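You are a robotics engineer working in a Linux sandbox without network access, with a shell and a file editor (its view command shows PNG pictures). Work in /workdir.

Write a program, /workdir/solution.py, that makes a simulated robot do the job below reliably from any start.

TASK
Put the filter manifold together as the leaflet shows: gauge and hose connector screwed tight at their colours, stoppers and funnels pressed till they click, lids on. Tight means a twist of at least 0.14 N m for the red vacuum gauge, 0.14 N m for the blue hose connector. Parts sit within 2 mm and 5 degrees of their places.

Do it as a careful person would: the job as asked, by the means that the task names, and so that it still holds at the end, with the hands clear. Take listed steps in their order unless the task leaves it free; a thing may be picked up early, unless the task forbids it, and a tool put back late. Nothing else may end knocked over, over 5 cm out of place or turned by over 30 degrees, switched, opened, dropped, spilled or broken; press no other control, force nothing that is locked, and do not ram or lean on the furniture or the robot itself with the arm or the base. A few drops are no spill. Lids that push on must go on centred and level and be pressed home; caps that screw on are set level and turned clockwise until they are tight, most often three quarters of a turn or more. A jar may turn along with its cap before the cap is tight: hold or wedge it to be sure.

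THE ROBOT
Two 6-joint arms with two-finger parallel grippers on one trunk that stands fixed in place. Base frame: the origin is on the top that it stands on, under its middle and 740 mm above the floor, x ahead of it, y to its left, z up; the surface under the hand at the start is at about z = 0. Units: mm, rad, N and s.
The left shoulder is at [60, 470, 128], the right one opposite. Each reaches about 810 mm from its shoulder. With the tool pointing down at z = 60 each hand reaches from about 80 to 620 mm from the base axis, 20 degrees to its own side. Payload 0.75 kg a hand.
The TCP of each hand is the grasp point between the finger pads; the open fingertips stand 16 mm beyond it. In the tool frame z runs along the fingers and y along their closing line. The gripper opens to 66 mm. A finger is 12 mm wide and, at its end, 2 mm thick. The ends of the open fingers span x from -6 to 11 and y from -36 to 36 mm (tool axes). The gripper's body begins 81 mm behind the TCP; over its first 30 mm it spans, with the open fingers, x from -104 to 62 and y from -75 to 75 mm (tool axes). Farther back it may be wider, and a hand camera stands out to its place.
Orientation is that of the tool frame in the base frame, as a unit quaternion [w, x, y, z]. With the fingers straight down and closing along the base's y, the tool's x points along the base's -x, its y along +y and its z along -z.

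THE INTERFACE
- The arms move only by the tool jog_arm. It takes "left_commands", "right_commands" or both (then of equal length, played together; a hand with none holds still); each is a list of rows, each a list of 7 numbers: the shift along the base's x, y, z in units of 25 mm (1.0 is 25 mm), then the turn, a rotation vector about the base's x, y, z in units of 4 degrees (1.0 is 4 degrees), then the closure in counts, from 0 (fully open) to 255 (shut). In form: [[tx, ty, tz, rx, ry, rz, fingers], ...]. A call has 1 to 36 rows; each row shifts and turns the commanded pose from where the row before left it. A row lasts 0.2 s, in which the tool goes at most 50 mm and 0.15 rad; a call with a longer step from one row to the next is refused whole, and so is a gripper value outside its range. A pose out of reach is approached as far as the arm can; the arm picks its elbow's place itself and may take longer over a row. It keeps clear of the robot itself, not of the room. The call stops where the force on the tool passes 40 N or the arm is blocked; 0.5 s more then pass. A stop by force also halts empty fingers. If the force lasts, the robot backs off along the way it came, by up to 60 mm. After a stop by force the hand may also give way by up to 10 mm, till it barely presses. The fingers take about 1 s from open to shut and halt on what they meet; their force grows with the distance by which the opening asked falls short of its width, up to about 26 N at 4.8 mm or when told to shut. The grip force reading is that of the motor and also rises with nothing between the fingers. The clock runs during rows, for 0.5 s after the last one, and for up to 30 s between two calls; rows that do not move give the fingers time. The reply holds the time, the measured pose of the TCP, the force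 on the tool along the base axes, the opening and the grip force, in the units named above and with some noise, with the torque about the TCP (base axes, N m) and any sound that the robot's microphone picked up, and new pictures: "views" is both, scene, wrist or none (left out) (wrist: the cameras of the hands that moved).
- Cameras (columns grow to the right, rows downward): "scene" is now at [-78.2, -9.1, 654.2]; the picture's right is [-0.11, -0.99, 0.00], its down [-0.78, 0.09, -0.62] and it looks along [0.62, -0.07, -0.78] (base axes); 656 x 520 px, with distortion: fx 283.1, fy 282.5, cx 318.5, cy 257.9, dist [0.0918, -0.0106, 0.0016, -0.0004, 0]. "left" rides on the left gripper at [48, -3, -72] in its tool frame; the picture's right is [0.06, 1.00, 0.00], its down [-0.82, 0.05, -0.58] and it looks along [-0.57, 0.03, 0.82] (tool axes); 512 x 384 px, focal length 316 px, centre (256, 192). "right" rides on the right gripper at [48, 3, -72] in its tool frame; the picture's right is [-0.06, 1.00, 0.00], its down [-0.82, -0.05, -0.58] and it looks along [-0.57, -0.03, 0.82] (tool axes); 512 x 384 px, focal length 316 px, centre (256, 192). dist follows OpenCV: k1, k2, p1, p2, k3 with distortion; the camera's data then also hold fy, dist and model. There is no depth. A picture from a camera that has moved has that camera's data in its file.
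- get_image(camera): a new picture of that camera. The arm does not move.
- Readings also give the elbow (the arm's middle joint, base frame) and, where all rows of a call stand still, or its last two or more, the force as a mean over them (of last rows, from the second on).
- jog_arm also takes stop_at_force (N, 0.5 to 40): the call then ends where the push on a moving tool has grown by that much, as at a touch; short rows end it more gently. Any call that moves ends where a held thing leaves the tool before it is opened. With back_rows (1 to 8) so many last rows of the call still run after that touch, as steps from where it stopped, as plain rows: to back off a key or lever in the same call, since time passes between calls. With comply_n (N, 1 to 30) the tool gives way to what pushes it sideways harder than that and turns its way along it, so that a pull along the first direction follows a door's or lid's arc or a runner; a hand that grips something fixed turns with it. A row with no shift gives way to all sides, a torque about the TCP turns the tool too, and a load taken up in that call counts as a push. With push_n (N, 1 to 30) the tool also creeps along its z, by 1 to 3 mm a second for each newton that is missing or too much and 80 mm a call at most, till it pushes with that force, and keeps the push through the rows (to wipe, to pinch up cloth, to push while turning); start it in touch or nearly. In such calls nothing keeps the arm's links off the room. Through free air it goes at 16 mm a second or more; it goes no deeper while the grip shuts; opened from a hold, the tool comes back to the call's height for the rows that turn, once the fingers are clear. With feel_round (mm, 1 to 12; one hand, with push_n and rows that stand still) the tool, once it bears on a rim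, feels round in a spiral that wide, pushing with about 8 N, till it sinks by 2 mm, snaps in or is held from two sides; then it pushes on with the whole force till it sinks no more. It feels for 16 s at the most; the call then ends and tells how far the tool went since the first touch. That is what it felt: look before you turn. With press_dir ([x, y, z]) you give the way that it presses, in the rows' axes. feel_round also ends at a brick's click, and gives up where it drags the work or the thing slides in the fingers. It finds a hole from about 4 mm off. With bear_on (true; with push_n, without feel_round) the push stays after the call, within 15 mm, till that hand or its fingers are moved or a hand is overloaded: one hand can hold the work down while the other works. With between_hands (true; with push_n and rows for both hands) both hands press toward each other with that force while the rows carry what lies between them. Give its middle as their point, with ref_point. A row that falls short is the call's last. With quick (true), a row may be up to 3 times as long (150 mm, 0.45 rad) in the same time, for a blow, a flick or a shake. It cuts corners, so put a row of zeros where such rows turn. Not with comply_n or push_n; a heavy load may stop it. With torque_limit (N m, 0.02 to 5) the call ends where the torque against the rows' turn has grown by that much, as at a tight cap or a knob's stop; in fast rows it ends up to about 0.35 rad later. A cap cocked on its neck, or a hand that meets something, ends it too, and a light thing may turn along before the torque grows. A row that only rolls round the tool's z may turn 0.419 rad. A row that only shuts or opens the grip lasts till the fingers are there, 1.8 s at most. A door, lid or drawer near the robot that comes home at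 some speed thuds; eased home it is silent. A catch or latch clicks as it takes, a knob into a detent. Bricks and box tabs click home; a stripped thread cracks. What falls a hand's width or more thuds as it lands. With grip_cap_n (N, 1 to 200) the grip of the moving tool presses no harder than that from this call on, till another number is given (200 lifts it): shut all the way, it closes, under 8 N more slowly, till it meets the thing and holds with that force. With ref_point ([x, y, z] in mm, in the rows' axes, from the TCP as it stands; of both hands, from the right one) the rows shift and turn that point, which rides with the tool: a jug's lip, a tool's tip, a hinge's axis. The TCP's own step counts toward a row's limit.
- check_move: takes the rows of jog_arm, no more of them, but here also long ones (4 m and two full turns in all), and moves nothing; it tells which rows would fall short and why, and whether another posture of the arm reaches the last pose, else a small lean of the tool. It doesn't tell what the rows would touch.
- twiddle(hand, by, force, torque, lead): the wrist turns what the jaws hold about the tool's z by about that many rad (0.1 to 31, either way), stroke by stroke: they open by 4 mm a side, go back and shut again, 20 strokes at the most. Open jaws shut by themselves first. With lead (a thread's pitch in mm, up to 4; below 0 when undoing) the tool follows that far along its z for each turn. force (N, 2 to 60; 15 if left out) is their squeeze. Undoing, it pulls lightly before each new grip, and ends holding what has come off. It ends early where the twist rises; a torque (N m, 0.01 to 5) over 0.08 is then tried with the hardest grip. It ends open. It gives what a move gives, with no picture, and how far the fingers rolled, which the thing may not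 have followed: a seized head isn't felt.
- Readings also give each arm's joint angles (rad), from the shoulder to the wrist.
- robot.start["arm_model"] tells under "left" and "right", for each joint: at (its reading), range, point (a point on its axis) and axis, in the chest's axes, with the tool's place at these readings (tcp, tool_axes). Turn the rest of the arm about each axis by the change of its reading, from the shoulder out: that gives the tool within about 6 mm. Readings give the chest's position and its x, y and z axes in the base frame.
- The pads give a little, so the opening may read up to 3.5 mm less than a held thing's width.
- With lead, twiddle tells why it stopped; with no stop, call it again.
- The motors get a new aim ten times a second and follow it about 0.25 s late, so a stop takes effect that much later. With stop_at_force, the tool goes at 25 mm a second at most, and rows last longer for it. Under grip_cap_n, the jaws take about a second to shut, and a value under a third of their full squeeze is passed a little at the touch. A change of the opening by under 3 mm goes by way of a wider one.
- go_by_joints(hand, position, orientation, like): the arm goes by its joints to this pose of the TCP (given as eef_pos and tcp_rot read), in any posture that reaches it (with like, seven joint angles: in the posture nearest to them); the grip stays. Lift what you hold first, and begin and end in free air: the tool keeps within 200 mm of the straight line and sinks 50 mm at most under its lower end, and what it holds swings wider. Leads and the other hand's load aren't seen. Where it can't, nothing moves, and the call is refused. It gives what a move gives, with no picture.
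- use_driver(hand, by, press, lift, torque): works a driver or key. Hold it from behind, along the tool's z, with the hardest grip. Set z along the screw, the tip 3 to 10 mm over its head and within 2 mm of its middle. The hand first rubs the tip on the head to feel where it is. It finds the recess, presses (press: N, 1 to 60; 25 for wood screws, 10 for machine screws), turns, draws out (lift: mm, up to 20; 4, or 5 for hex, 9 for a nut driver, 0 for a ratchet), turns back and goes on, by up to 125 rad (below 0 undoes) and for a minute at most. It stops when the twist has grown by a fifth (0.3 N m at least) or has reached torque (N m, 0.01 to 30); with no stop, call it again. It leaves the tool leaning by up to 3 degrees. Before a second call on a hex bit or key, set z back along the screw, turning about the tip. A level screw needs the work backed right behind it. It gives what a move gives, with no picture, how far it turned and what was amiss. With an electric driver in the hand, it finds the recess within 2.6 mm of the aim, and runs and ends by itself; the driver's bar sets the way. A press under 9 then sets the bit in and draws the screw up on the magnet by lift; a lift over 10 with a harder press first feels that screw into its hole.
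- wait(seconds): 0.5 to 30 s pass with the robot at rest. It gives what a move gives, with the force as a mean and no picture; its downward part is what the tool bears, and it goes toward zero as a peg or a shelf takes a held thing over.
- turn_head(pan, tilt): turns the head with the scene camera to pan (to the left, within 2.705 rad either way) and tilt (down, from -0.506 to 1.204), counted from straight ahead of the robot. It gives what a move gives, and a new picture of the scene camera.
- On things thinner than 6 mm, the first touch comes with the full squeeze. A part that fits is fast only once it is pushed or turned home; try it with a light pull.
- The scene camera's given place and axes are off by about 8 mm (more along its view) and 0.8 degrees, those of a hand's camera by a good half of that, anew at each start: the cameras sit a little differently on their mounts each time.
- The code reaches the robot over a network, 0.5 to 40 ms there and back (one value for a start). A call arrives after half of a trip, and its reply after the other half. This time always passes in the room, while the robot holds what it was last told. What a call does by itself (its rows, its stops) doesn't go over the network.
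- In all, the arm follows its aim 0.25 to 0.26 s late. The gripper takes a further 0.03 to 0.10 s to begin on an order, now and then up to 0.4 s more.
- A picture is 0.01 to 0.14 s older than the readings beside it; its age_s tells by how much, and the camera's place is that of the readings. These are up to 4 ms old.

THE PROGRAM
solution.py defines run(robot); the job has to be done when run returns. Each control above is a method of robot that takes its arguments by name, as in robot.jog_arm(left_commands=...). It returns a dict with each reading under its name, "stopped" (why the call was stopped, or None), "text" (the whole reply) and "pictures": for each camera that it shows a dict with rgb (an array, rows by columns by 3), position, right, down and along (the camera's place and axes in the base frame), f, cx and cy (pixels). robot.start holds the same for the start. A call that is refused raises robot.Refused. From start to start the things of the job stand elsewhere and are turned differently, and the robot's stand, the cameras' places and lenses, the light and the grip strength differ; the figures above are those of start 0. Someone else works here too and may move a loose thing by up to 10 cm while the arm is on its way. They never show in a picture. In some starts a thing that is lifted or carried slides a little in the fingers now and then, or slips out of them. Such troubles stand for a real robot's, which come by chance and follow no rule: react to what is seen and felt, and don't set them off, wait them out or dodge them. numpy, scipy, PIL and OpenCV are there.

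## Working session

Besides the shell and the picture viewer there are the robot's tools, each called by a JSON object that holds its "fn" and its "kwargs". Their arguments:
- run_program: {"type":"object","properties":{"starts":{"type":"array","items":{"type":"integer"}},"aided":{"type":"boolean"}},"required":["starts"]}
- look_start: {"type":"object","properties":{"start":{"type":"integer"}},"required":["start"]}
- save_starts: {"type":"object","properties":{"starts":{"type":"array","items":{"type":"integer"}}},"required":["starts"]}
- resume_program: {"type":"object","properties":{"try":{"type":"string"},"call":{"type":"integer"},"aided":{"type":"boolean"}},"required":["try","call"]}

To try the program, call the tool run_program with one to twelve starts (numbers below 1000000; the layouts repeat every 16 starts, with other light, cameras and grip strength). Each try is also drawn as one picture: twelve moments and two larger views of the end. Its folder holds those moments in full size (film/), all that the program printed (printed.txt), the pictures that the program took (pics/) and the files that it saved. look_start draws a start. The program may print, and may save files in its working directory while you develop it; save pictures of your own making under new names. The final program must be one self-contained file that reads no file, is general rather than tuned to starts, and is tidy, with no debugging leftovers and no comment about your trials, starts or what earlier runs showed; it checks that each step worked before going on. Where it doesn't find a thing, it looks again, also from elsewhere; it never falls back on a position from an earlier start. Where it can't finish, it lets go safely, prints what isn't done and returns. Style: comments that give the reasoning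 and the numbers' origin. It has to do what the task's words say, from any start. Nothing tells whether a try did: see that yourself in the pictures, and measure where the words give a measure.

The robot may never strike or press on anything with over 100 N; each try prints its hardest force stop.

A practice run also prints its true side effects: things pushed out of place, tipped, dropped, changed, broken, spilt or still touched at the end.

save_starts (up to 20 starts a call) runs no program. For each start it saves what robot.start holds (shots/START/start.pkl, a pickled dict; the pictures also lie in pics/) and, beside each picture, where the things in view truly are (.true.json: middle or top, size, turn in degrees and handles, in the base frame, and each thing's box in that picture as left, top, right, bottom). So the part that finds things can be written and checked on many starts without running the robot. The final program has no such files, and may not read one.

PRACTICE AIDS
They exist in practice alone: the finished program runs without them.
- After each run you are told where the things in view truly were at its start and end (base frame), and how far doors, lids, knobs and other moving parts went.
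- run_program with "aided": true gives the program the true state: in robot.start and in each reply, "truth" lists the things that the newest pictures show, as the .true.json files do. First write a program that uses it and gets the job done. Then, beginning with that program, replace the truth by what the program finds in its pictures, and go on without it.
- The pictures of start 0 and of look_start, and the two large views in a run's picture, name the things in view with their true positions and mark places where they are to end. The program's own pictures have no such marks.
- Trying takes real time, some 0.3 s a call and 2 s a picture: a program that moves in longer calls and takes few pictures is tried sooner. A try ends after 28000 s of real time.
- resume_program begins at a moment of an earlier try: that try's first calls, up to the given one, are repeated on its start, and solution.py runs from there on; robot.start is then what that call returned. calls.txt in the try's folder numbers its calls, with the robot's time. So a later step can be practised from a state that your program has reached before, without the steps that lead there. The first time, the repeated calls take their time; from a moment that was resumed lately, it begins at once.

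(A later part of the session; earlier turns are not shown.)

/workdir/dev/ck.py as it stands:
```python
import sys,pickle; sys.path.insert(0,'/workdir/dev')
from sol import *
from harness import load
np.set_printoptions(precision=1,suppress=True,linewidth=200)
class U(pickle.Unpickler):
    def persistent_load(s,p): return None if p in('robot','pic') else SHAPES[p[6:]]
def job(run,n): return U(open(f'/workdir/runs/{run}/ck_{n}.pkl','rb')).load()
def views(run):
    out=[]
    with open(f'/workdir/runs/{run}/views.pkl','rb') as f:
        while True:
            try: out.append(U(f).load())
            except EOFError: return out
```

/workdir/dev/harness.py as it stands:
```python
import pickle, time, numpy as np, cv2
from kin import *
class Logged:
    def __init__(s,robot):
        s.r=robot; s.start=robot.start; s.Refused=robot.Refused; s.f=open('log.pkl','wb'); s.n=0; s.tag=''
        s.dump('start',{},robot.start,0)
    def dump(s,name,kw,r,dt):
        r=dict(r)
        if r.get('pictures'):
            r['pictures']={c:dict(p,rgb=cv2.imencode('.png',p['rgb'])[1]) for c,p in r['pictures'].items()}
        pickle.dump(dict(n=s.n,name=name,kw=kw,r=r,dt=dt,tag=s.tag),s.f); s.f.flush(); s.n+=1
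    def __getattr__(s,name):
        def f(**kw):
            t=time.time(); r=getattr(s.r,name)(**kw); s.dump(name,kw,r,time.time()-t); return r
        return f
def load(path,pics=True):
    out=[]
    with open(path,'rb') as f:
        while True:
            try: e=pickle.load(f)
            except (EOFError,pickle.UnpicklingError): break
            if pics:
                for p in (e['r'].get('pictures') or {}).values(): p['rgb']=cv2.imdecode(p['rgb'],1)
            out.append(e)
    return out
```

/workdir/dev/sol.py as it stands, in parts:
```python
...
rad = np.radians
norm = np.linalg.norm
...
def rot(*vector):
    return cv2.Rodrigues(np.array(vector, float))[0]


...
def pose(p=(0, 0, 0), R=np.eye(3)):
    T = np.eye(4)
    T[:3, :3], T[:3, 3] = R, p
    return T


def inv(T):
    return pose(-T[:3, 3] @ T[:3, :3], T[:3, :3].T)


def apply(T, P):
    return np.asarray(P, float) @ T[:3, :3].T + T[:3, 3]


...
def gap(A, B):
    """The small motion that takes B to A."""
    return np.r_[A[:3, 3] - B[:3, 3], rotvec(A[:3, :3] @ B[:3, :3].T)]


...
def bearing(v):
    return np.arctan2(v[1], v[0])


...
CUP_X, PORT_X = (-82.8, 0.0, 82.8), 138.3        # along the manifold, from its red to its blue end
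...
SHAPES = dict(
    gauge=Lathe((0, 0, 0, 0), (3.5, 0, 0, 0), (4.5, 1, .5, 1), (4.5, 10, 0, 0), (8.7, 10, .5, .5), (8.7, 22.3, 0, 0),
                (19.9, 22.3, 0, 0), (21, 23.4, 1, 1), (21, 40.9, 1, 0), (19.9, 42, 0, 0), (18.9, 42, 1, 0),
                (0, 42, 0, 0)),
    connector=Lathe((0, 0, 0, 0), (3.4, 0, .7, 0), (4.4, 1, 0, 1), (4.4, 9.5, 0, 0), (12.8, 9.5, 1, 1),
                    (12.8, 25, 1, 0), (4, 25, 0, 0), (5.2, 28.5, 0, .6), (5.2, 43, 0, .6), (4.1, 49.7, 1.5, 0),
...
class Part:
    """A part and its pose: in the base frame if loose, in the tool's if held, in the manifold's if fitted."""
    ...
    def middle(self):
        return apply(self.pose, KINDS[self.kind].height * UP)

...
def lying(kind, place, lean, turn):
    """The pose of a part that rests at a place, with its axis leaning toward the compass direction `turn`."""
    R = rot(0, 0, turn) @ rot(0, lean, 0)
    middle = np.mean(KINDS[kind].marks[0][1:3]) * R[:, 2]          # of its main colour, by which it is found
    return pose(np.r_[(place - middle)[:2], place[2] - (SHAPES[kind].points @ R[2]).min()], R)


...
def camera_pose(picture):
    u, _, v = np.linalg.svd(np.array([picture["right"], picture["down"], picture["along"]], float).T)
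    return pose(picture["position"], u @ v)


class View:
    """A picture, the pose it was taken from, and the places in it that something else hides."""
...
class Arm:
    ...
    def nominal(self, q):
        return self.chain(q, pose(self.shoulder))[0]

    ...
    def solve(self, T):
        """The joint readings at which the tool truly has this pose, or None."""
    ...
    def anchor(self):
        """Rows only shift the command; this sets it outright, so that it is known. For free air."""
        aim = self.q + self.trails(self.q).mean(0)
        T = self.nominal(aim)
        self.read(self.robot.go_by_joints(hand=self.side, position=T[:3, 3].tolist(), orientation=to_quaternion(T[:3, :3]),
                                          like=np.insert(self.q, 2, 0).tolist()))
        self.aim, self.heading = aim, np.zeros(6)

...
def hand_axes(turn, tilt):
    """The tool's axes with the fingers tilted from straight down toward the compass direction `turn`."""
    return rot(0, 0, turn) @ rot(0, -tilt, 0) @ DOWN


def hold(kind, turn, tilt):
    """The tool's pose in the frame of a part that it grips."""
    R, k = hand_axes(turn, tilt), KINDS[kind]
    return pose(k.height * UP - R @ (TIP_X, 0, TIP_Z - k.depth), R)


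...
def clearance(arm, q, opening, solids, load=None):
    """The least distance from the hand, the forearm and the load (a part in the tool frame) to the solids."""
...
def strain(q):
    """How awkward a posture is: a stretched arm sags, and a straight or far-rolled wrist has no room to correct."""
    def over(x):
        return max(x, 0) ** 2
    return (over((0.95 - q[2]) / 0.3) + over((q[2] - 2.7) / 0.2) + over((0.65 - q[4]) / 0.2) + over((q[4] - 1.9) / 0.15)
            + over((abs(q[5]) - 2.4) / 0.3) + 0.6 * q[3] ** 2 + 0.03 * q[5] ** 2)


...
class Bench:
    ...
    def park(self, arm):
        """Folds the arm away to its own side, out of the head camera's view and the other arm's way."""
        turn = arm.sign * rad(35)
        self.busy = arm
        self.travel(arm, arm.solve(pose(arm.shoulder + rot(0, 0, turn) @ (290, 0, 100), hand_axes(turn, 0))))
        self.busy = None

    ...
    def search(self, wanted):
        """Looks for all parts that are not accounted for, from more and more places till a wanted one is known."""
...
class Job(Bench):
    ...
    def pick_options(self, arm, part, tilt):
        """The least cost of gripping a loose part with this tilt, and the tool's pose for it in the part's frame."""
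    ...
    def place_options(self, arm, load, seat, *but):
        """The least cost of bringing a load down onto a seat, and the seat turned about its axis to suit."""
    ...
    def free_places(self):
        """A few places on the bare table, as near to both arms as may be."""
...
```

View /workdir/tmp/a.png

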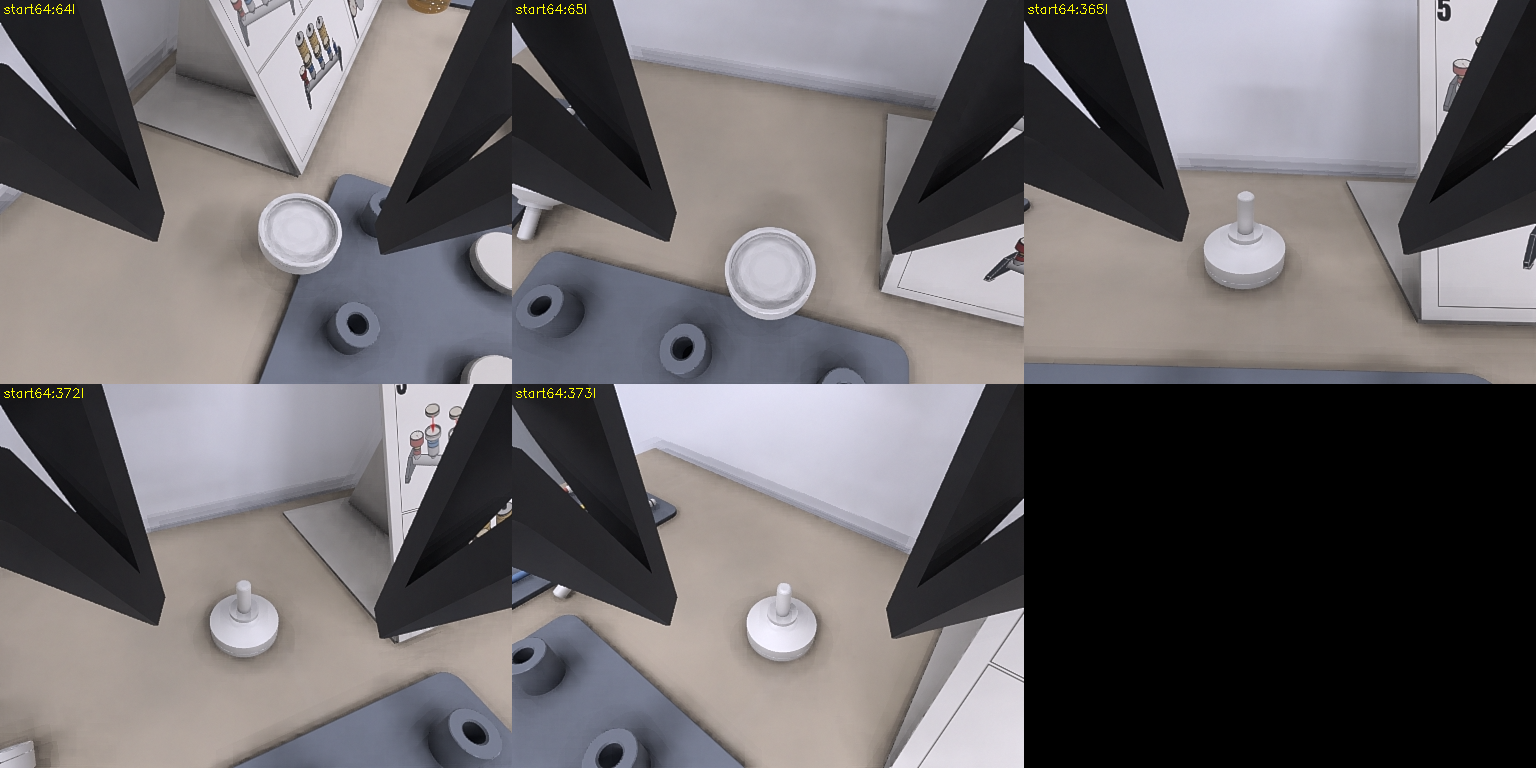

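```bash
cd /workdir/dev; awk '$1>=330 && $1<=350' /workdir/runs/017_start68/notes.txt | grep -v examine| cut -c1-170; echo ...; awk '$1>=424 && $1<=580' /workdir/runs/017_start68/notes.txt | grep -v -E "examine|travel"| cut -c1-170
```

```text
330   manifold q 0.71 n 287 [ 0.2 -0.4 -0.6 -0.1 -0.  -0. ] [ 324.  -117.3]
330 inspect stopper 0.0 ['0.79', '0.81'] colour 1.00 [array([ 0.3, -0.1, -0.2]), array([ 0.5, -0.3, -0.3])] ['0.5', '1.1']
330 check 1 1
330 STEP base -82.8 clock 956.9
330 TRY
330 plan direct 1.0 ('right', array([343.,  58.,   1.]), 10)
330 pick base right tilt 10
330   travel right height 125 spare 11
331   part base q 0.74 n 191 colour 1.00 [-0.7 -0.3 -0.7  0.1  0.4  0. ] at [342.3  57.3   0.6]
332   part base q 0.71 n 240 colour 1.00 [-0.4  0.  -0.2  0.3 -0.  -0.2] at [341.9  57.3   0.4]
335   closed in [ 1.5  0.5  4.6  0.2 -0.2 -0.2] [3.5 5.9 3.1]
337   gripped 50.5
338   load ['0.35', '0.38'] mid [ 2.2 -0.1  7.2] slid [-2.4 -0.1 -2.2] axis [-11.4   0.1 -56.2] w 50.5
338 TROUBLE base -82.8 Trouble('the base does not show in the fingers')
342 TRY
342   travel right height 164 spare 17
343   load ['0.50', '0.48'] mid [ 2.1 -0.2  7.2] slid [-2.5 -0.2 -2.2] axis [-10.8   1.3 -56.3] w 50.5
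343   manifold q 0.76 n 151 [ 0.9 -0.6 -0.4 -0.1 -0.2 -0. ] [ 324.3 -117.5]
344   load ['0.51', '0.51'] mid [ 2.1 -0.1  7.1] slid [ 0.1  0.1 -0.1] axis [-10.8   1.7 -56.3] w 50.5
344   manifold q 0.76 n 169 [ 0.4 -0.1 -0.3  0.  -0.  -0. ] [ 324.5 -117.6]
344     lower [-1.4  1.4 47.6  0.  -0.5 -0.1] [3.4 6.5 1.6] []
345     lower [-0.9 -0.8 39.9  0.3 -0.5  0.1] [3.7 7.3 1. ] []
346     lower [-0.5  0.3 34.3  0.2  0.   0.1] [-0.7  0.3  3. ] []
347     lower [ 1.5 -1.1 31.9 -0.3 -0.  -0.6] [-0.7 -1.6  1.5] []
348     lower [-1.2  1.  31.  -0.2  0.1  0. ] [ 0.4 -0.4  2.5] []
349     lower [-1.3  1.  30.6 -0.2  0.1  0.3] [-1.5  0.7  3.1] []
350     lower [ 1.  -0.  29.9 -0.   0.2 -0.2] [-0.1  2.5  2.9] []
...
424   manifold q 0.64 n 213 [-0.3 -0.2  0.  -0.   0.1  0. ] [ 323.5 -118. ]
424 inspect base 82.8 ['0.67', '0.65'] colour 1.00 [array([-0. , -0.3, -0.1]), array([ 0. , -0.2, -0.3])] ['0.4', '0.3']
424 check 1 1
424 STEP frit -82.8 clock 1121.0
424 TRY
424 plan direct 4.3 ('left', array([362., 147.,  13.]), 30)
424 pick frit left tilt 30
427   part frit q 0.91 n 92 colour 1.00 [ 0.9 -0.2 -1.2 -0.2  1.   0.3] at [362.7 146.8  12. ]
428   part frit q 0.90 n 116 colour 0.24 [ 0.   0.   0.3 -0.1 -0.1 -0.1] at [362.7 146.8  12.3]
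431   closed in [ 0.2 -0.8  0.2 -0.2 -0.3  1.1] [ 2.2 -1.6  1.8]
433   gripped 42.1
434   load ['0.77', '0.79'] mid [ 5.3  0.1 12.1] slid [ 0.7  0.1 -0.8] axis [-29.   -0.3 -49.4] w 42.1
434 TRY
435   load ['0.87', '0.87'] mid [ 5.4  0.  12.1] slid [ 0.1 -0.   0. ] axis [-29.   -0.2 -49.4] w 42.1
435   manifold q 0.71 n 195 [ 0.9  1.2  0.   0.1 -0.1  0.2] [ 323.8 -117.5]
436   load ['0.85', '0.85'] mid [ 5.4  0.  12.2] slid [-0.   0.   0.1] axis [-28.9  -0.2 -49.4] w 42.1
436   manifold q 0.68 n 256 [ 0.8  0.2  0.4 -0.1 -0.1  0.1] [ 324.  -117.3]
436     lower [ 1.3  0.3 26.8  0.2  0.3  0.3] [  5.  -16.1   1.6] []
437     lower [ 0.1  0.1 25.8 -0.4 -0.4 -0.4] [  4.8 -17.2   2.5] []
438     lower [ 0.6 -0.  18.8 -0.6 -0.1 -0.2] [  4.9 -17.9   1.7] []
439     lower [ 0.1  1.2 13.5 -0.5 -0.1 -0.6] [  4.  -16.5   1.9] []
440     lower [ 0.3  1.1 13.9 -0.6 -0.2 -0.6] [ 1.  -3.6 -1. ] []
441     lower [ 0.4 -1.6 12.3 -1.2 -0.4 -0.8] [  5.6 -13.9   1.6] []
442     lower [-0.9  2.   4.7 -0.4  0.1 -0.5] [  4.3 -15.3   0.5] []
443     lower [ 0.2 -2.   6.7 -1.6 -0.4 -0.6] [  4.6 -16.1   1.2] []
444     lower [ 0.1 -0.1  5.6 -1.1 -0.4 -0.7] [ 3.3 -9.2 -1.3] []
445     lower [-0.6 -1.9  5.5 -1.6 -0.4 -1.1] [  4.  -14.7   1.1] []
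446     lower [ 1.3 -0.6  5.2 -1.4 -0.2 -0.5] [  3.8 -14.3   0.1] []
447     lower [ 0.3  1.5  4.  -0.7 -0.3 -0.3] [ 0.9 -2.2 -2.2] []
448     lower [ 0.9 -0.5  5.7 -1.3 -0.5 -0.9] [ 1.  -5.3 -0.6] []
449     lower [-0.7 -0.9  4.2 -1.5 -0.4 -1.4] [-0.2  0.8 -3.4] []
450     lower [-0.1  1.4  3.8  0.2 -0.1  0.4] [-3.1 15.3 -2.5] []
451     lower [ 0.4 -0.2  3.8  0.2 -0.1  0.4] [-2.9 12.4 -2.9] []
452     lower [-0.2 -0.3  3.2  0.2  0.2 -0.1] [-3.6 11.4 -2. ] []
453     lower [-0.2 -0.8  3.1 -0.  -0.1  0.5] [ 2.6 -3.9  3.8] []
454     lower [-0.2 -0.7  3.   0.  -0.   0.5] [-1.   3.3  3.3] []
455     lower [-0.3  0.1  2.6  0.3  0.1  0.6] [-3.2 13.3  0.7] []
456     lower [-0.1 -0.4  2.5  0.3 -0.2  0.1] [-3.6  9.6  3.3] []
457     lower [ 0.  -0.4  2.4  0.2  0.1  0.7] [-1.1  3.7  6.9] []
458     lower [ 0.  -0.3  2.1  0.2  0.4  0.8] [ 0.6 -5.  13.1] []
459     ease [ 0.1 -0.3  1.9  0.1  0.6  0.8] [-2.9  5.7  5.2] []
462   released [] 1
462 TRY
464   manifold q 0.62 n 516 [ 0.  -0.4  0.1 -0.1  0.  -0. ] [ 325.  -116.8]
464 inspect frit -82.8 ['0.73', '0.77'] colour 1.00 [array([-0.4,  0.3, -0.1]), array([-0.4,  0.2,  0. ])] ['1.1', '1.3']
464 check 1 1
464 STEP frit 0.0 clock 1197.0
464 TRY
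464 plan direct 3.8 ('left', array([361., 234.,  13.]), 30)
464 pick frit left tilt 30
467   part frit q 0.91 n 96 colour 1.00 [ 1.8  1.3 -0.6 -0.1  1.1 -0.8] at [362.5 235.3  12.3]
468   part frit q 0.92 n 112 colour 0.37 [ 0.2 -0.  -0.  -0.1 -0.2  0.1] at [362.7 235.2  12.3]
471   closed in [-0.5 -0.7  0.2 -0.2  0.   0.1] [ 0.8 -0.2  3.1]
473   gripped 42.4
474   load ['0.47', '0.82'] mid [ 3.9  0.1 12.2] slid [-0.7  0.1 -0.7] axis [-28.4  -0.3 -49.8] w 42.4
474 TRY
475   load ['0.92', '0.92'] mid [ 4.   0.1 12.2] slid [ 0.2 -0.  -0. ] axis [-28.4  -0.3 -49.8] w 42.4
475   manifold q 0.54 n 243 [ 0.6 -0.8 -0.4 -0.1 -0.3  0.1] [ 324.4 -117.2]
476   load ['0.91', '0.91'] mid [ 4.   0.1 12.2] slid [ 0.  0. -0.] axis [-28.4  -0.2 -49.8] w 42.4
476   manifold q 0.53 n 324 [ 0.7 -0.2 -0.2  0.  -0.4 -0.1] [ 324.2 -117.3]
476     lower [ 0.9  1.  27.  -0.2  0.3  0.2] [  7.2 -16.4   2. ] []
477     lower [-1.6 -0.4 20.2 -0.1  0.2  0.2] [  7.6 -16.2   1.9] []
478     lower [ 3.   1.  15.2 -0.4 -0.1  0.6] [  6.9 -14.6   1.8] []
479     lower [-0.6 -0.3 10.7 -0.3 -0.3  0.5] [  7.1 -16.4   1.7] []
480     lower [ 1.1  0.8  8.2 -0.2 -0.3  0.5] [  6.7 -15.3   1.6] []
481     lower [-1.1 -0.8  7.3 -0.6 -0.2  0.6] [  6.6 -15.2   1.2] []
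482     lower [-0.   0.   6.7 -0.6 -0.3  0.5] [  5.3 -14.5   0.6] []
483     lower [-0.9 -0.1  5.8 -0.6 -0.1  1. ] [ 2.5 -7.  -2.3] []
484     lower [ 0.1  0.1  6.  -0.7 -0.2  1. ] [ 1.9 -4.  -0.7] []
485     lower [ 0.8 -0.8  4.1 -1.  -0.5  0.6] [  5.3 -16.2   2.8] []
486     lower [ 0.1  0.1  4.2 -0.8 -0.5  0.6] [ 3.1 -6.5 -0.7] []
487     lower [ 0.7 -1.1  4.5 -1.1 -0.6  1.1] [ 3.7 -7.2  0.7] []
488     lower [ 0.1  1.3  4.1 -0.7 -0.2  1. ] [ 1.8 -6.8  0.2] []
489     lower [ 0.8 -0.6  4.1 -1.3 -0.7  1.1] [  5.9 -13.    1.6] []
490     lower [ 0.5 -0.8  3.8 -1.5 -0.4  1.6] [  6.8 -13.8   3.6] []
491     lower [ 0.5  2.2  4.2 -0.3 -0.   0.1] [-5.7 11.2 -1.4] []
492     lower [ 0.9  0.5  4.2  0.  -0.1  0.1] [-5.2 14.1 -2.4] []
493     lower [ 1.2 -1.6  4.4 -0.2 -0.3 -0. ] [-4.8 13.8 -0.9] []
494     lower [ 1.   0.3  4.   0.2  0.3 -0.2] [ 0.3 -1.7  3.4] []
495     lower [ 1.1  0.2  3.9  0.2  0.2 -0.6] [-1.5  6.   1.7] []
496     lower [ 0.8  0.   3.8  0.5  0.1 -1. ] [-4.4 13.4  1.4] []
497     lower [ 0.9 -0.   3.7  0.6 -0.1 -1. ] [-1.7  5.4  4.5] []
498     lower [ 1.4 -0.2  3.7  0.4  0.2 -1.2] [-6.9 13.   2.7] []
499     lower [ 1.7 -0.7  3.7  0.4  0.2 -1.2] [ 3.8 -7.3 11.4] []
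500     ease [ 1.8 -0.6  3.8  0.6  0.1 -1.1] [-4.2 12.6  0.7] []
503   released ['pop'] 1
503 TRY
505   manifold q 0.58 n 395 [-0.6 -0.1 -0.1 -0.   0.1 -0. ] [ 324.8 -117.4]
505 inspect frit 0.0 ['0.76', '0.77'] colour 1.00 [array([-0.5, -0. ,  1.1]), array([-1.2, -0.1,  1.8])] ['1.2', '1.2']
505 check 0 1
505 TRY
505 plan direct 1.8 ('right', array([ 324., -118.,  107.]), 0)
505 pick frit right tilt 0
506   part frit q 0.87 n 71 colour 1.00 [-0.7 -1.1 -1.2 -1.3  0.8  0.2] at [ 323.5 -118.8  106.3]
507   part frit q 0.79 n 91 colour 1.00 [ 0.3  0.3  0.4  0.5 -0.4 -0. ] at [ 323.9 -118.5  106.6]
510   closed in [ 0.1  0.2  0.  -0.1  0.2  0.4] [0.7 2.  3.3]
512   gripped 49.2
512 TROUBLE frit 0.0 Trouble('the fingers missed the frit')
518 TRY
562 plan direct 3.9 ('left', array([362., 323.,  14.]), 30)
562 pick frit left tilt 30
563   part frit q 0.92 n 93 colour 1.00 [ 0.7  0.9 -0.8 -0.   1.2 -0.6] at [362.5 324.   12.7]
564   part frit q 0.88 n 112 colour 0.34 [-0.2 -0.1  0.1 -0.   0.1  0.5] at [362.3 323.9  12.8]
567   closed in [ 0.4 -0.8 -0.7  0.1  0.1 -0.1] [1.1 0.6 3. ]
569   gripped 42.9
570   load ['0.86', '0.82'] mid [ 4.7 -0.1 12.7] slid [ 0.1 -0.1 -0.2] axis [-28.9   0.  -49.5] w 42.9
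570 TRY
571   load ['0.89', '0.89'] mid [ 4.9 -0.1 12.7] slid [ 0.2  0.  -0. ] axis [-28.9   0.  -49.5] w 42.9
571   manifold q 0.58 n 242 [ 0.4  0.  -1.   0.1 -0.1  0. ] [ 324.7 -117.9]
572   load ['0.88', '0.86'] mid [ 5.  -0.1 12.6] slid [ 0.1 -0.  -0.1] axis [-29.    0.1 -49.4] w 42.9
572   manifold q 0.54 n 375 [ 0.2  0.2 -0.4  0.1 -0.1 -0. ] [ 324.6 -118. ]
572     lower [-1.2  1.6 19.3  0.3  0.1  0.1] [0.6 0.2 2. ] []
573     lower [-0.3 -0.4 13.8  0.1  0.1  0.2] [ 1.7 -3.3  3. ] []
574     lower [ 0.2 -1.3 12.9 -0.1 -0.   0.2] [ 0.8 -2.9  4.2] []
575     lower [-0.6 -0.6 10.1  0.2  0.2  0.1] [-0.4  0.6  4.7] []
576     lower [-0.1 -0.4 10.1  0.3 -0.2 -0.4] [-3.2  6.4  1.7] []
577     lower [ 0.2 -0.4  9.9  0.   0.3  0.2] [-1.4  1.8  5.2] []
578     lower [ 0.5 -1.9  9.7 -0.3 -0.3  0.1] [ 3.9 -8.2 14. ] []
578 TROUBLE frit 0.0 Trouble('the frit stands on the rim of its seat')
```

```bash
cd /workdir/dev; awk '$1>=655 && $1<=680' /workdir/runs/017_start66/notes.txt | grep -v -E "examine|travel"| cut -c1-150; echo ...; awk '$1>=578 && $1<=632' /workdir/runs/017_start71/notes.txt | grep -v -E "examine|travel"| cut -c1-150; echo ...;  awk '$1>=598 && $1<=646' /workdir/runs/017_start77/notes.txt | grep -v -E "examine|travel"| cut -c1-150
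```

```text
656   gripped 14.2
657   load ['0.78', '0.78'] mid [ 4.6  0.1 11. ] slid [-0.   0.1  0.6] axis [ -9.9   0.1 -56.4] w 14.2
657 TRY
658   load ['0.75', '0.75'] mid [ 4.6  0.1 11. ] slid [-0.  0.  0.] axis [-10.    0.4 -56.4] w 14.2
658   manifold q 0.72 n 272 [-0.3 -0.8 -0.7 -0.1  0.  -0. ] [264.4 -27.1]
659   load ['0.75', '0.75'] mid [ 4.6  0.1 10.9] slid [ 0.  -0.  -0.1] axis [-10.    0.2 -56.4] w 14.2
659   manifold q 0.70 n 311 [-0.  -0.2 -0.4  0.  -0.  -0.1] [264.3 -27.3]
659     lower [ 0.6 -0.4 27.5  0.1  0.2  0. ] [ 5.  11.8  4. ] []
660     lower [ 1.5 -1.5 22.4 -0.2 -0.1 -0.3] [ 5.6 10.1  3.7] []
661     lower [ 1.3 -0.3 14.9 -0.1 -0.2  0. ] [ 6.1 11.7  3.8] []
662     lower [-0.9  0.2 12.  -0.1 -0.1  0.1] [ 5.7 11.5  4.1] []
663     lower [ 0.7 -0.4  9.8 -0.  -0.   0.1] [ 4.1 11.   3.8] []
664     lower [-0.6  0.   7.2  0.1  0.3  0.1] [ 4.9 10.   3.8] []
665     lower [ 0.7 -0.8  3.  -0.1 -0.2 -0.3] [ 2.3  5.6 -0.4] []
666     lower [ 0.6  0.1  3.1  0.2 -0.2  0.3] [4.1 8.7 2.3] []
667     lower [ 0.4  0.5  1.6  0.6 -0.4 -0.1] [ 2.3  3.6 -0.7] []
668     lower [ 0.5 -0.7  1.5  0.6  0.   0.2] [ 4.7 11.   5.8] []
669     lower [ 0.5 -0.5  1.4  0.6 -0.5  0.4] [ 5.1 10.4  6.5] []
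670     lower [ 0.1  0.5  1.4  1.3 -0.7  0.9] [4.9 8.4 8.3] []
671     lower [-0.1 -0.2  1.4  0.1 -0.1 -0.1] [3.4 6.2 7.9] []
672     lower [-1.4 -2.6  1.1 -0.4  0.2 -0. ] [0.1 0.2 7.2] ['pop']
673     lower [-1.4 -2.5  1.1 -0.4  0.2 -0. ] [-1.7 -3.6  6.3] ['pop', 'snap']
674     lower [-0.3  0.2  1.   0.4 -0.   0.1] [ 0.7  1.7 13.9] ['pop', 'snap']
675     ease [ 0.7  1.2  0.9  0.6 -0.2 -0.1] [0.3 1.1 8.4] ['pop', 'snap']
678   released ['pop', 'snap'] 2
678 TRY
679   manifold q 0.64 n 452 [-1.6 -0.1  0.2 -0.   0.3 -0. ] [265.5 -26.9]
679 inspect lid 0.0 ['0.82', '0.83'] colour 1.00 [array([ 1. , -0.4,  0.7]), array([ 1. , -0.3,  0.8])] ['0.5', '0.6']
679 check 2 2
679 STEP lid -82.8 clock 1424.7
679 TRY
679 plan direct 0.9 ('right', array([ 318., -464.,    6.]), 10)
679 pick lid right tilt 10
680   part lid q 0.81 n 137 colour 1.00 [ 1.4 -0.4  2.4 -0.3 -0.7 -0. ] at [ 319.4 -463.9    8.3]
...
579   gripped 55.6
580   load ['0.64', '0.52'] mid [ 4.1 -0.   8.5] slid [-0.5 -0.  -0.9] axis [ -0.2   0.4 -57.3] w 55.6
580 TRY
581   load ['0.82', '0.77'] mid [ 4.2 -0.1  8.4] slid [ 0.1 -0.  -0.1] axis [ -0.4   0.6 -57.3] w 55.6
581   manifold q 0.61 n 37 [ 1.1  0.3  0.3  0.  -0.3 -0.2] [335.3 -74.3]
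582   load ['0.82', '0.81'] mid [ 4.2 -0.1  8.4] slid [ 0. -0. -0.] axis [ -0.4   0.6 -57.3] w 55.6
582   manifold q 0.62 n 40 [ 0.9 -0.2  0.1 -0.1 -0.3 -0.1] [335.1 -74.2]
582     lower [ 1.5  1.1 29.3  0.2 -0.1  0. ] [5.3 9.  2.7] []
583     lower [-0.1 -0.4 22.2  0.  -0.1 -0. ] [6.1 9.2 2.7] []
584     lower [-1.5  0.2 16.2  0.1  0.1  0.4] [5.8 9.1 1.9] []
585     lower [ 2.6 -2.  14.5  0.1 -0.2 -0.4] [5.7 9.5 2.1] []
586     lower [-0.7  0.1 11.4  0.3 -0.1 -0. ] [4.5 8.3 2. ] []
587     lower [ 2.6 -1.  10.4  0.3 -0.4  0.1] [4.8 9.7 2.4] []
588     lower [-1.2 -0.3  9.2  0.1 -0.3  0.1] [4.6 6.8 0.8] []
589     lower [ 1.1 -0.4  8.2  0.4 -0.3  0.2] [4.9 9.6 2.6] []
590     lower [-0.8  0.8  8.4  0.5 -0.2  0. ] [3.9 7.  0.3] []
591     lower [ 1.8 -3.6  8.5 -0.  -0.1  0.1] [ 0.8  3.9 -2.5] []
592     lower [-0.9 -1.8  8.6  0.2  0.   0. ] [ 2.1  4.4 -1.3] []
593     lower [-0.1  1.5  9.   0.7 -0.3 -0.5] [5.4 7.8 1.1] []
594     lower [ 1.5 -0.8  9.1  0.5 -0.3 -0.5] [ 3.5  5.9 -1. ] []
595     lower [ 0.7 -0.   8.8  0.5 -0.6  0.2] [5.5 8.6 1.5] []
596     lower [ 1.2 -0.4  8.9  0.6 -0.2  0. ] [3.8 7.3 1.5] []
597     lower [ 1.4 -0.2  8.1  0.8 -0.3  0. ] [4.4 8.1 2. ] []
598     lower [-1.8 -1.9  8.2  0.  -0.3 -0.1] [ 2.6  3.2 -1. ] []
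599     lower [ 1.2 -1.8  8.   0.4 -0.4  0. ] [3.  8.1 2.2] []
600     lower [-1.4 -0.4  8.   0.5 -0.4 -0.1] [3.3 4.9 0.7] []
601     lower [ 1.1  0.6  7.7  1.1 -0.4 -0.1] [3.1 7.7 2. ] []
602     lower [ 0.5 -2.3  7.8  0.3 -0.4 -0.1] [ 2.4  1.8 -2.9] []
603     lower [-0.   0.3  7.9  0.8 -0.4 -0.2] [4.5 5.2 1.6] []
604     lower [ 1.4 -0.5  7.3  1.  -0.6  0. ] [4.  9.5 4.4] []
605     lower [ 1.2 -0.8  7.3  1.  -0.6 -0.1] [6.9 8.5 3.6] []
606     lower [ 0.5 -0.5  7.2  1.  -0.6 -0.2] [5.1 3.4 2.1] []
607     lower [ 0.8  0.5  7.3  1.3 -0.7 -0.2] [5.6 6.2 6.5] []
608     lower [-1.2  0.6  7.8  0.4 -0.3  0.1] [-2.3 -9.1  0.1] []
609     lower [-0.3  0.6  7.5 -0.   0.2  0.1] [-3.9 -8.1  0.4] []
610     lower [ 1.4  0.7  7.2 -0.4  0.1  0.1] [-4.8 -7.1  3.1] []
611     lower [ 1.2  0.5  7.2 -0.4  0.2  0.1] [-1.4 -5.2  3.4] []
612     lower [ 1.1  0.4  7.3 -0.5  0.1 -0. ] [-0.2 -3.4  4.9] []
613     lower [ 0.9  0.6  7.2 -0.4  0.2 -0.1] [2.5 0.2 9.4] []
614     lower [ 0.8  0.4  7.1 -0.5  0.1 -0. ] [ 3.5  2.4 10.7] []
615     lower [-0.1 -0.3  6.6 -0.6  0.2  0.4] [ 3.5  2.4 12.7] ['pop']
616     lower [-1.9 -0.3  5.4 -0.4  0.5  0.4] [ 4.1  5.4 19. ] []
617     ease [-2.  -0.3  5.5 -0.4  0.5  0.4] [ 1.  -1.4  8. ] ['snap']
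620   released ['snap'] 0
620 TRY
621   manifold q 0.70 n 326 [-0.7 -0.5 -0.8 -0.1  0.2 -0. ] [337.9 -73.7]
621 inspect funnel -82.8 ['0.71', '0.68'] colour 1.00 [array([-0.3,  0.7,  1.1]), array([-0.4,  0.7,  1.2])] ['0.4', '0.5']
621 check 1 2
621 TRY
621 plan direct 0.0 ('right', array([257., -94., 104.]), 0)
621 pick funnel right tilt 0
622   part funnel q 0.82 n 220 colour 1.00 [-0.1 -1.  -0.5 -0.2  0.3  0. ] at [257.2 -95.  104. ]
623   part funnel q 0.85 n 273 colour 1.00 [-0.3 -0.2  0.1  0.   0.1  0.3] at [256.9 -95.2 104.1]
626   closed in [-0.1  0.3 -0.7  0.1 -0.5  0.3] [0.9 1.1 2.8]
628   gripped 55.5
628 TRY
628     lower [-0.  -0.  -0.2 -0.  -0.  -0. ] [2.  3.3 9.7] []
631   released [] 2
631 TRY
632   manifold q 0.67 n 330 [-0.4 -0.3 -0.5 -0.1  0.1 -0. ] [337.8 -73.9]
632 inspect funnel -82.8 ['0.66', '0.64'] colour 1.00 [array([-0.1,  0.4,  0.2]), array([-0.2,  0.3,  0.3])] ['0.3', '0.4']
632 check 2 2
632 STEP funnel 0.0 clock 1421.5
632 TRY
632 plan direct 0.1 ('right', array([ 507., -348.,    4.]), 0)
632 pick funnel right tilt 0
...
598   gripped 14.7
599   load ['0.77', '0.78'] mid [ 4.   0.1 10.1] slid [-0.6  0.1 -0.3] axis [ -9.3   0.6 -56.5] w 14.7
599 TRY
600   load ['0.71', '0.69'] mid [ 4.1 -0.   9.7] slid [ 0.1 -0.1 -0.4] axis [ -9.7  -0.4 -56.5] w 14.7
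600   manifold q 0.71 n 93 [-0.1 -0.2 -0.9  0.  -0.   0.1] [ 328.7 -119.8]
601   load ['0.73', '0.72'] mid [4.1 0.1 9.6] slid [ 0.   0.1 -0.2] axis [ -9.8  -0.1 -56.5] w 14.7
601   manifold q 0.75 n 103 [ 0.6  1.3 -1.2  0.3 -0.2 -0.2] [ 328.5 -120. ]
601     lower [ 0.8 -1.5 28.5 -0.4  0.   0.4] [10.4 10.7  5. ] []
602     lower [-1.8  0.7 21.5 -0.1 -0.1 -0. ] [10.7 12.   4.8] []
603     lower [-1.4  1.4 16.7  0.1  0.2  0. ] [ 9.6 11.   4.4] []
604     lower [ 0.1 -0.4 13.1 -0.  -0.1 -0.1] [10.  11.7  4.2] []
605     lower [ 0.1 -0.6 10.4 -0.  -0.1 -0.1] [8.6 9.5 3.8] []
606     lower [ 0.7 -0.1  8.7  0.2 -0.2 -0.1] [ 9.4 10.   4.3] []
607     lower [-0.   0.1  8.3  0.2 -0.1  0.3] [9.3 9.7 4.9] []
608     lower [ 0.1 -0.1  3.8  0.1 -0.1  0.3] [ 9.5 10.6  4.2] []
609     lower [ 0.1  0.   1.8  0.  -0.2 -0.2] [ 9.5 10.2  5.4] []
610     lower [ 0.1  0.2  1.9  0.3 -0.2  0.3] [6.7 8.3 2.7] []
611     lower [ 0.4 -0.2  2.   0.3 -0.2  0.1] [3.6 6.  2.6] []
612     lower [ 0.1 -0.1  1.6  0.4 -0.6  0.2] [9.6 9.4 8.2] []
613     lower [-0.6 -0.8  1.4 -0.3  0.1 -0.2] [ 0.  -0.2  1.2] []
614     lower [ 0.  -0.1  1.3  0.1 -0.1  0.1] [5.1 5.6 8.6] []
615     lower [ 0.2 -0.5  1.3  0.3 -0.1  0. ] [ 4.1  4.9 10.1] []
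618   released [] 2
618 TRY
619   manifold q 0.84 n 116 [ 0.3 -0.4 -0.5 -0.1 -0.1  0. ] [ 328.  -119.8]
619 inspect lid 82.8 ['0.80', '0.82'] colour 1.00 [array([ 0.8, -0.4,  1.3]), array([ 1.2, -0.3,  0.9])] ['0.2', '0.4']
619 check 2 2
619 TRY
619 plan direct 0.8 ('right', array([406., -90., 175.]), 10)
619 pick lid right tilt 10
620   part lid q 0.78 n 131 colour 1.00 [ 0.8 -0.6 -1.  -0.   0.1 -0. ] at [406.7 -90.6 173.9]
621   part lid q 0.77 n 147 colour 1.00 [-0.4 -0.3 -0.1  0.1 -0.  -0. ] at [406.3 -90.9 173.8]
623   closed in [ 0.2  1.  -1.   0.4 -0.4 -0.1] [3.6 3.  4.4]
625   gripped 14.8
625 TRY
626   load ['0.75', '0.75'] mid [ 3.7  0.1 11. ] slid [-0.9  0.1  0.6] axis [ -9.7  -0.3 -56.5] w 14.8
627   load ['0.72', '0.71'] mid [ 3.7 -0.  11. ] slid [ 0.  -0.1  0. ] axis [ -9.6  -0.5 -56.5] w 14.8
627   manifold q 0.76 n 90 [-0.2  0.2 -0.7  0.1  0.1 -0.1] [ 328.4 -120.2]
628   load ['0.79', '0.79'] mid [ 3.7  0.1 11. ] slid [-0.1  0.1  0. ] axis [ -9.8  -0.2 -56.5] w 14.8
628   manifold q 0.75 n 108 [-0.4  1.6 -0.7  0.3  0.  -0.2] [ 328.1 -120.4]
628     lower [-0.3  0.5 25.4 -0.7  0.2  0.2] [11.1 11.5  5.2] []
629     lower [-0.  -0.7 19.6  0.1  0.1 -0.2] [10.3 12.   4.5] []
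630     lower [-0.  -0.1 15.  -0.  -0.3  0. ] [10.5 10.9  5.2] []
631     lower [-0.9  0.6 13.   0.3 -0.1 -0.1] [9.  8.6 2.7] []
632     lower [-0.3  0.3 11.7  0.2 -0.1  0.1] [ 9.1 10.3  4.9] []
633     lower [ 1.  -1.3  9.8  0.  -0.3 -0.2] [8.2 8.9 4.3] []
634     lower [-0.5  0.8  8.4  0.3 -0.   0.1] [ 9.3 10.7  4.4] []
635     lower [-0.4 -0.1  6.9  0.  -0.2  0.2] [8.8 9.6 4.1] []
636     lower [ 0.3 -0.   4.8  0.1 -0.3 -0.3] [5.1 5.4 0.8] []
637     lower [ 0.2 -0.1  1.9  0.2  0.  -0.1] [ 8.  10.5  5.4] []
638     lower [ 0.4 -0.1  1.5  0.1 -0.4  0.1] [8.4 9.3 6.6] []
639     lower [ 0.4 -0.1  1.5  0.2 -0.5  0.1] [9.  9.1 8.1] []
640     lower [-1.  -1.1  1.5  0.2  0.1 -0.2] [1.6 1.8 2.9] []
641     lower [ 0.1  0.1  1.1  0.4 -0.3 -0.1] [ 6.9  8.6 11.6] []
642     ease [ 0.2  0.4  1.3  0.3 -0.6 -0.1] [7.8 8.4 9.1] []
645   released [] 2
645 TRY
646   manifold q 0.84 n 118 [ 0.4 -0.4 -0.5 -0.1 -0.1  0. ] [ 327.8 -119.9]
646 inspect lid 82.8 ['0.82', '0.83'] colour 1.00 [array([ 0.6, -0.1,  1.1]), array([ 0.9, -0.1,  0.8])] ['0.3', '0.5']
646 check 2 2
646 STEP lid 0.0 clock 1430.5
646 TRY
646 plan direct 0.0 ('right', array([ 320., -521.,    4.]), 0)
646 pick lid right tilt 0
```

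```bash
cd /workdir/dev; python build.py; cat > t_a.py <<'E'
from ck import *
import sys
for run,n in (('017_start65',139),('017_start67',136)):
    j=job(run,n)
    part=[p for p in j.loose if p.kind=='connector'][0]
    print(run,part.pose[:3,3],part.pose[:3,2]*100,'lowest',apply(part.pose,SHAPES['connector'].points)[:,2].min())
    seat=j.calibration.manifold@j.seat('connector',PORT_X); print('seat',seat[:3,3])
    print([(p.kind,p.middle().round()) for p in j.loose if norm(p.middle()-part.middle())<130])
    arm=j.arms[1]
    for t in range(-135,136,15):
        c=j.pick_options(arm,part,rad(t))[0]
        pl=[j.place_options(a,Part('connector',inv(hold('connector',0,rad(t)))),seat,part)[0] for a in j.arms]
        pl2=j.place_options(arm,Part('connector',inv(hold('connector',0,rad(t)))),lying('connector',np.array([300,-200,0.]),0,0),part)[0]
        print(t,'%.1f'%c,np.round(pl,1),'%.1f'%pl2)
E
python t_a.py
```

```text
017_start65 [ 254.4 -440.6   14.2] [-99.9   2.2  -3.2] lowest 0.5789625539593839
seat [ 443.  -162.5   52.5]
[('connector', array([ 236., -440.,   14.]))]
-135 inf [inf inf] inf
-120 0.5 [inf inf] inf
-105 0.2 [inf inf] inf
-90 0.0 [inf inf] inf
-75 inf [inf inf] inf
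-60 inf [inf inf] inf
-45 inf [inf 0.4] inf
-30 inf [inf 0.2] 0.3
-15 inf [inf 0.1] 0.1
0 inf [inf  0.] 0.0
15 inf [inf  0.] 0.0
30 inf [inf 0.1] 0.3
45 inf [inf 0.5] 0.8
60 inf [1.6 0.7] inf
75 inf [3.3 inf] inf
90 4.7 [inf inf] inf
105 6.6 [inf inf] inf
120 inf [inf inf] inf
135 inf [inf inf] inf
017_start67 [ 295.6 -463.9   18.5] [ 42.7 -90.4  -0.8] lowest 5.474708508024026
seat [ 333.4 -212.5   52.2]
[('lid', array([ 372., -388.,   23.])), ('connector', array([ 303., -480.,   18.])), ('lid', array([ 354., -481.,   23.]))]
-135 inf [inf inf] inf
-120 inf [inf inf] inf
-105 inf [inf inf] inf
-90 4.7 [inf inf] inf
-75 inf [inf inf] inf
-60 inf [inf inf] inf
-45 inf [inf 0.1] inf
-30 inf [inf  0.] 3.0
-15 inf [inf  0.] 4.3
0 inf [inf  0.] inf
15 inf [inf  0.] inf
30 inf [inf 0.2] 3.5
45 inf [inf 0.4] 1.0
60 inf [3.3 0.5] inf
75 inf [inf 1.8] inf
90 4.6 [inf inf] inf
105 inf [inf inf] inf
120 inf [inf inf] inf
135 inf [inf inf] inf
```

```bash
cd /workdir/dev; grep -E "plan" /workdir/runs/017_start65/notes.txt | tail -5;  grep -E "plan" /workdir/runs/017_start67/notes.txt | tail -3; grep -E "plan|pick" /workdir/runs/017_start66/notes.txt | head -5; cat > t_a.py <<'E'
from ck import *
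import sys,time
for run,n in (('017_start65',139),('017_start67',136)):
    j=job(run,n)
    L=load(f'/workdir/runs/{run}/log.pkl')
    pic=[e for e in L if e['n']>n and e['name']=='turn_head'][0]['r']['pictures']['scene']
    j.head_view=lambda *a: View(pic,camera_pose(pic)@j.calibration.head)
    pl=j.free_places(); print(pl)
    seat=j.calibration.manifold@j.seat('connector',PORT_X)
    for place in pl:
        for arm in j.arms:
            rest=lying('connector',place,rad(90),bearing(arm.shoulder-place)); P=Part('connector',rest)
            print(place,arm.side,[round(j.pick_options(arm,P,t)[0],1) for t in rad([40,-40,50,-50,60,-60,70,-70])])
E
python t_a.py
```

```text
148 plan direct inf None
149 plan by [225. -15.   0.] inf + 3.0 None
149 plan by [ 90. 105.   0.] inf + 3.2 None
149 plan by [435.   0.   0.] inf + 3.7 None
149 plan by [435.   0.   0.] inf + 15.2 None
146 plan by [150.   0.   0.] inf + 3.0 None
146 plan by [225.   0.   0.] inf + 3.0 None
146 plan by [120. -75.   0.] inf + 3.0 None
73 plan direct 0.3 ('right', array([ 122., -308.,    2.]), 10)
73 pick gauge right tilt 10
147 plan direct 11.7 ('right', array([ 128., -345.,   14.]), 60)
149 plan by [195.  75.   0.] inf + 3.0 None
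149 plan by [270.  75.   0.] inf + 3.0 None
[array([225., -15.,   0.]), array([ 90., 105.,   0.]), array([435.,   0.,   0.])]
[225. -15.   0.] left [inf, inf, inf, inf, inf, np.float64(2.9), inf, np.float64(0.4)]
[225. -15.   0.] right [inf, inf, inf, inf, inf, inf, inf, np.float64(0.4)]
[ 90. 105.   0.] left [inf, inf, inf, inf, inf, inf, inf, np.float64(1.9)]
[ 90. 105.   0.] right [inf, inf, inf, inf, inf, inf, inf, np.float64(0.7)]
[435.   0.   0.] left [inf, inf, inf, inf, inf, np.float64(0.9), inf, np.float64(0.4)]
[435.   0.   0.] right [inf, inf, inf, np.float64(4.5), inf, np.float64(0.6), inf, np.float64(0.4)]
[array([150.,   0.,   0.]), array([225.,   0.,   0.]), array([120., -75.,   0.])]
[150.   0.   0.] left [inf, inf, inf, inf, inf, inf, inf, np.float64(0.6)]
[150.   0.   0.] right [inf, inf, inf, inf, inf, np.float64(2.7), inf, np.float64(0.4)]
[225.   0.   0.] left [inf, inf, inf, inf, inf, np.float64(3.3), inf, np.float64(0.5)]
[225.   0.   0.] right [inf, inf, inf, inf, inf, np.float64(2.3), inf, np.float64(0.4)]
[120. -75.   0.] left [inf, inf, inf, inf, inf, inf, inf, np.float64(0.4)]
[120. -75.   0.] right [inf, inf, inf, inf, inf, inf, inf, np.float64(0.9)]
```

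```bash
cd /workdir/dev; cat > t_body.py <<'E'
def _assemble(self):
    import pickle
    for arm in self.arms:
        arm.anchor(); self.park(arm)
    rng=np.random.default_rng(1); out=[]
    for arm in self.arms:
        k=0
        while k<220:
            r=rng.uniform(110,260); b=-arm.sign*rad(rng.uniform(-20,100)); z=rng.uniform(10,120)
            T=pose(arm.shoulder*(1,1,0)+rot(0,0,b)@(r,0,z),hand_axes(rng.uniform(0,6.28),rad(rng.uniform(-50,50))))
            q=arm.solve(T)
            if q is None: continue
            room=clearance(arm,q,50,np.array(self.furniture[3:]))
            if not -5<room<70 or strain(q)>8: continue
            k+=1
            poses=[arm.nominal(p) for p in np.linspace(arm.aim,q,9)]
            rows=[[*map(float,np.r_[d[:3]/25,d[3:]/rad(4)]),60] for d in [gap(B,A) for A,B in zip(poses,poses[1:])]]
            try: t=self.robot.check_move(**{arm.side+'_commands':rows})['text']
            except self.robot.Refused as e: t='REF '+str(e)
            out.append((arm.side,q,room,t))
    pickle.dump(out,open('body.pkl','wb'))
Job.assemble=_assemble
E
python build.py dev test=t_body
```

```text
(no output)
```

{"fn": "run_program", "kwargs": {"starts": [73], "aided": true}}

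```text
start 73: the program ran to its end; ended at 31 s after 444 calls; force stops 0; side effects: none; picture: runs/018_start73/film.png
truly, at the start (base frame, mm): steel manifold middle [340.0, -172.0, 38.0], turned 3.0 degrees; filter base middle [460.0, 39.0, 25.0], turned 165.0 degrees; glass frit middle [367.0, 323.0, 17.0], turned -90.0 degrees; funnel lid middle [367.0, -307.0, 19.0], turned -90.0 degrees; filter base middle [482.0, 293.0, 31.0], turned 39.0 degrees; glass frit middle [367.0, 235.0, 17.0], turned -90.0 degrees; funnel lid middle [367.0, -395.0, 19.0], turned -90.0 degrees; filter base middle [374.0, -39.0, 25.0], turned 45.0 degrees; glass frit middle [367.0, 147.0, 17.0], turned -90.0 degrees; funnel lid middle [367.0, -483.0, 19.0], turned -90.0 degrees; blue stopper middle [176.0, 332.0, 13.0], turned 35.0 degrees; filter funnel middle [455.0, -307.0, 45.0], turned -90.0 degrees; blue stopper middle [259.0, 175.0, 19.0], turned 6.0 degrees; filter funnel middle [560.0, -453.0, 39.0], turned -145.0 degrees; blue stopper middle [149.0, 70.0, 13.0], turned 67.0 degrees; filter funnel middle [466.0, -523.0, 45.0], turned -104.0 degrees
truly, at the end (base frame, mm): steel manifold middle [340.0, -172.0, 38.0], turned 3.0 degrees; filter base middle [460.0, 39.0, 25.0], turned 165.0 degrees; glass frit middle [367.0, 323.0, 17.0], turned -90.0 degrees; funnel lid middle [367.0, -307.0, 19.0], turned -90.0 degrees; filter base middle [482.0, 293.0, 31.0], turned 39.0 degrees; glass frit middle [367.0, 235.0, 17.0], turned -90.0 degrees; funnel lid middle [367.0, -395.0, 19.0], turned -90.0 degrees; filter base middle [374.0, -39.0, 25.0], turned 45.0 degrees; glass frit middle [367.0, 147.0, 17.0], turned -90.0 degrees; funnel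 lid middle [367.0, -483.0, 19.0], turned -90.0 degrees; blue stopper middle [176.0, 332.0, 13.0], turned 35.0 degrees; filter funnel middle [455.0, -307.0, 45.0], turned -90.0 degrees; blue stopper middle [259.0, 175.0, 19.0], turned 6.0 degrees; filter funnel middle [560.0, -453.0, 39.0], turned -145.0 degrees; blue stopper middle [149.0, 70.0, 13.0], turned 67.0 degrees; filter funnel middle [466.0, -523.0, 45.0], turned -104.0 degrees
Not done: gauge, connector, stopper, stopper, stopper, base, base, base, frit, frit, frit, funnel, funnel, funnel, lid, lid, lid
```

```bash
cd /workdir/dev; cat > t_a.py <<'E'
from ck import *
import re
out=pickle.load(open('/workdir/runs/018_start73/body.pkl','rb'))
for o in out[:4]: print(o[2],o[3][:400])
j=job('017_start73',20)
for a in j.arms: a.offsets=np.zeros(6); a.stand=pose(a.shoulder)
bad=np.array([bool(re.search(r'row 8[^;)]*body',o[3])) for o in out]); print(bad.sum(),len(bad), sum('body' in o[3] for o in out))
rooms=np.array([o[2] for o in out])
for lo in range(-5,70,5):
    m=(rooms>=lo)&(rooms<lo+5); print(lo,m.sum(),bad[m].sum())
E
python t_a.py
```

```text
44.12968578558858 every row is in reach
10.79987775119129 every row is in reach
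66.97159440699733 every row is in reach
47.1380677090481 every row is in reach
70 440 83
-5 21 5
0 27 13
5 29 13
10 20 8
15 29 11
20 27 10
25 35 3
30 33 5
35 30 0
40 36 2
45 33 0
50 32 0
55 24 0
60 39 0
65 25 0
```

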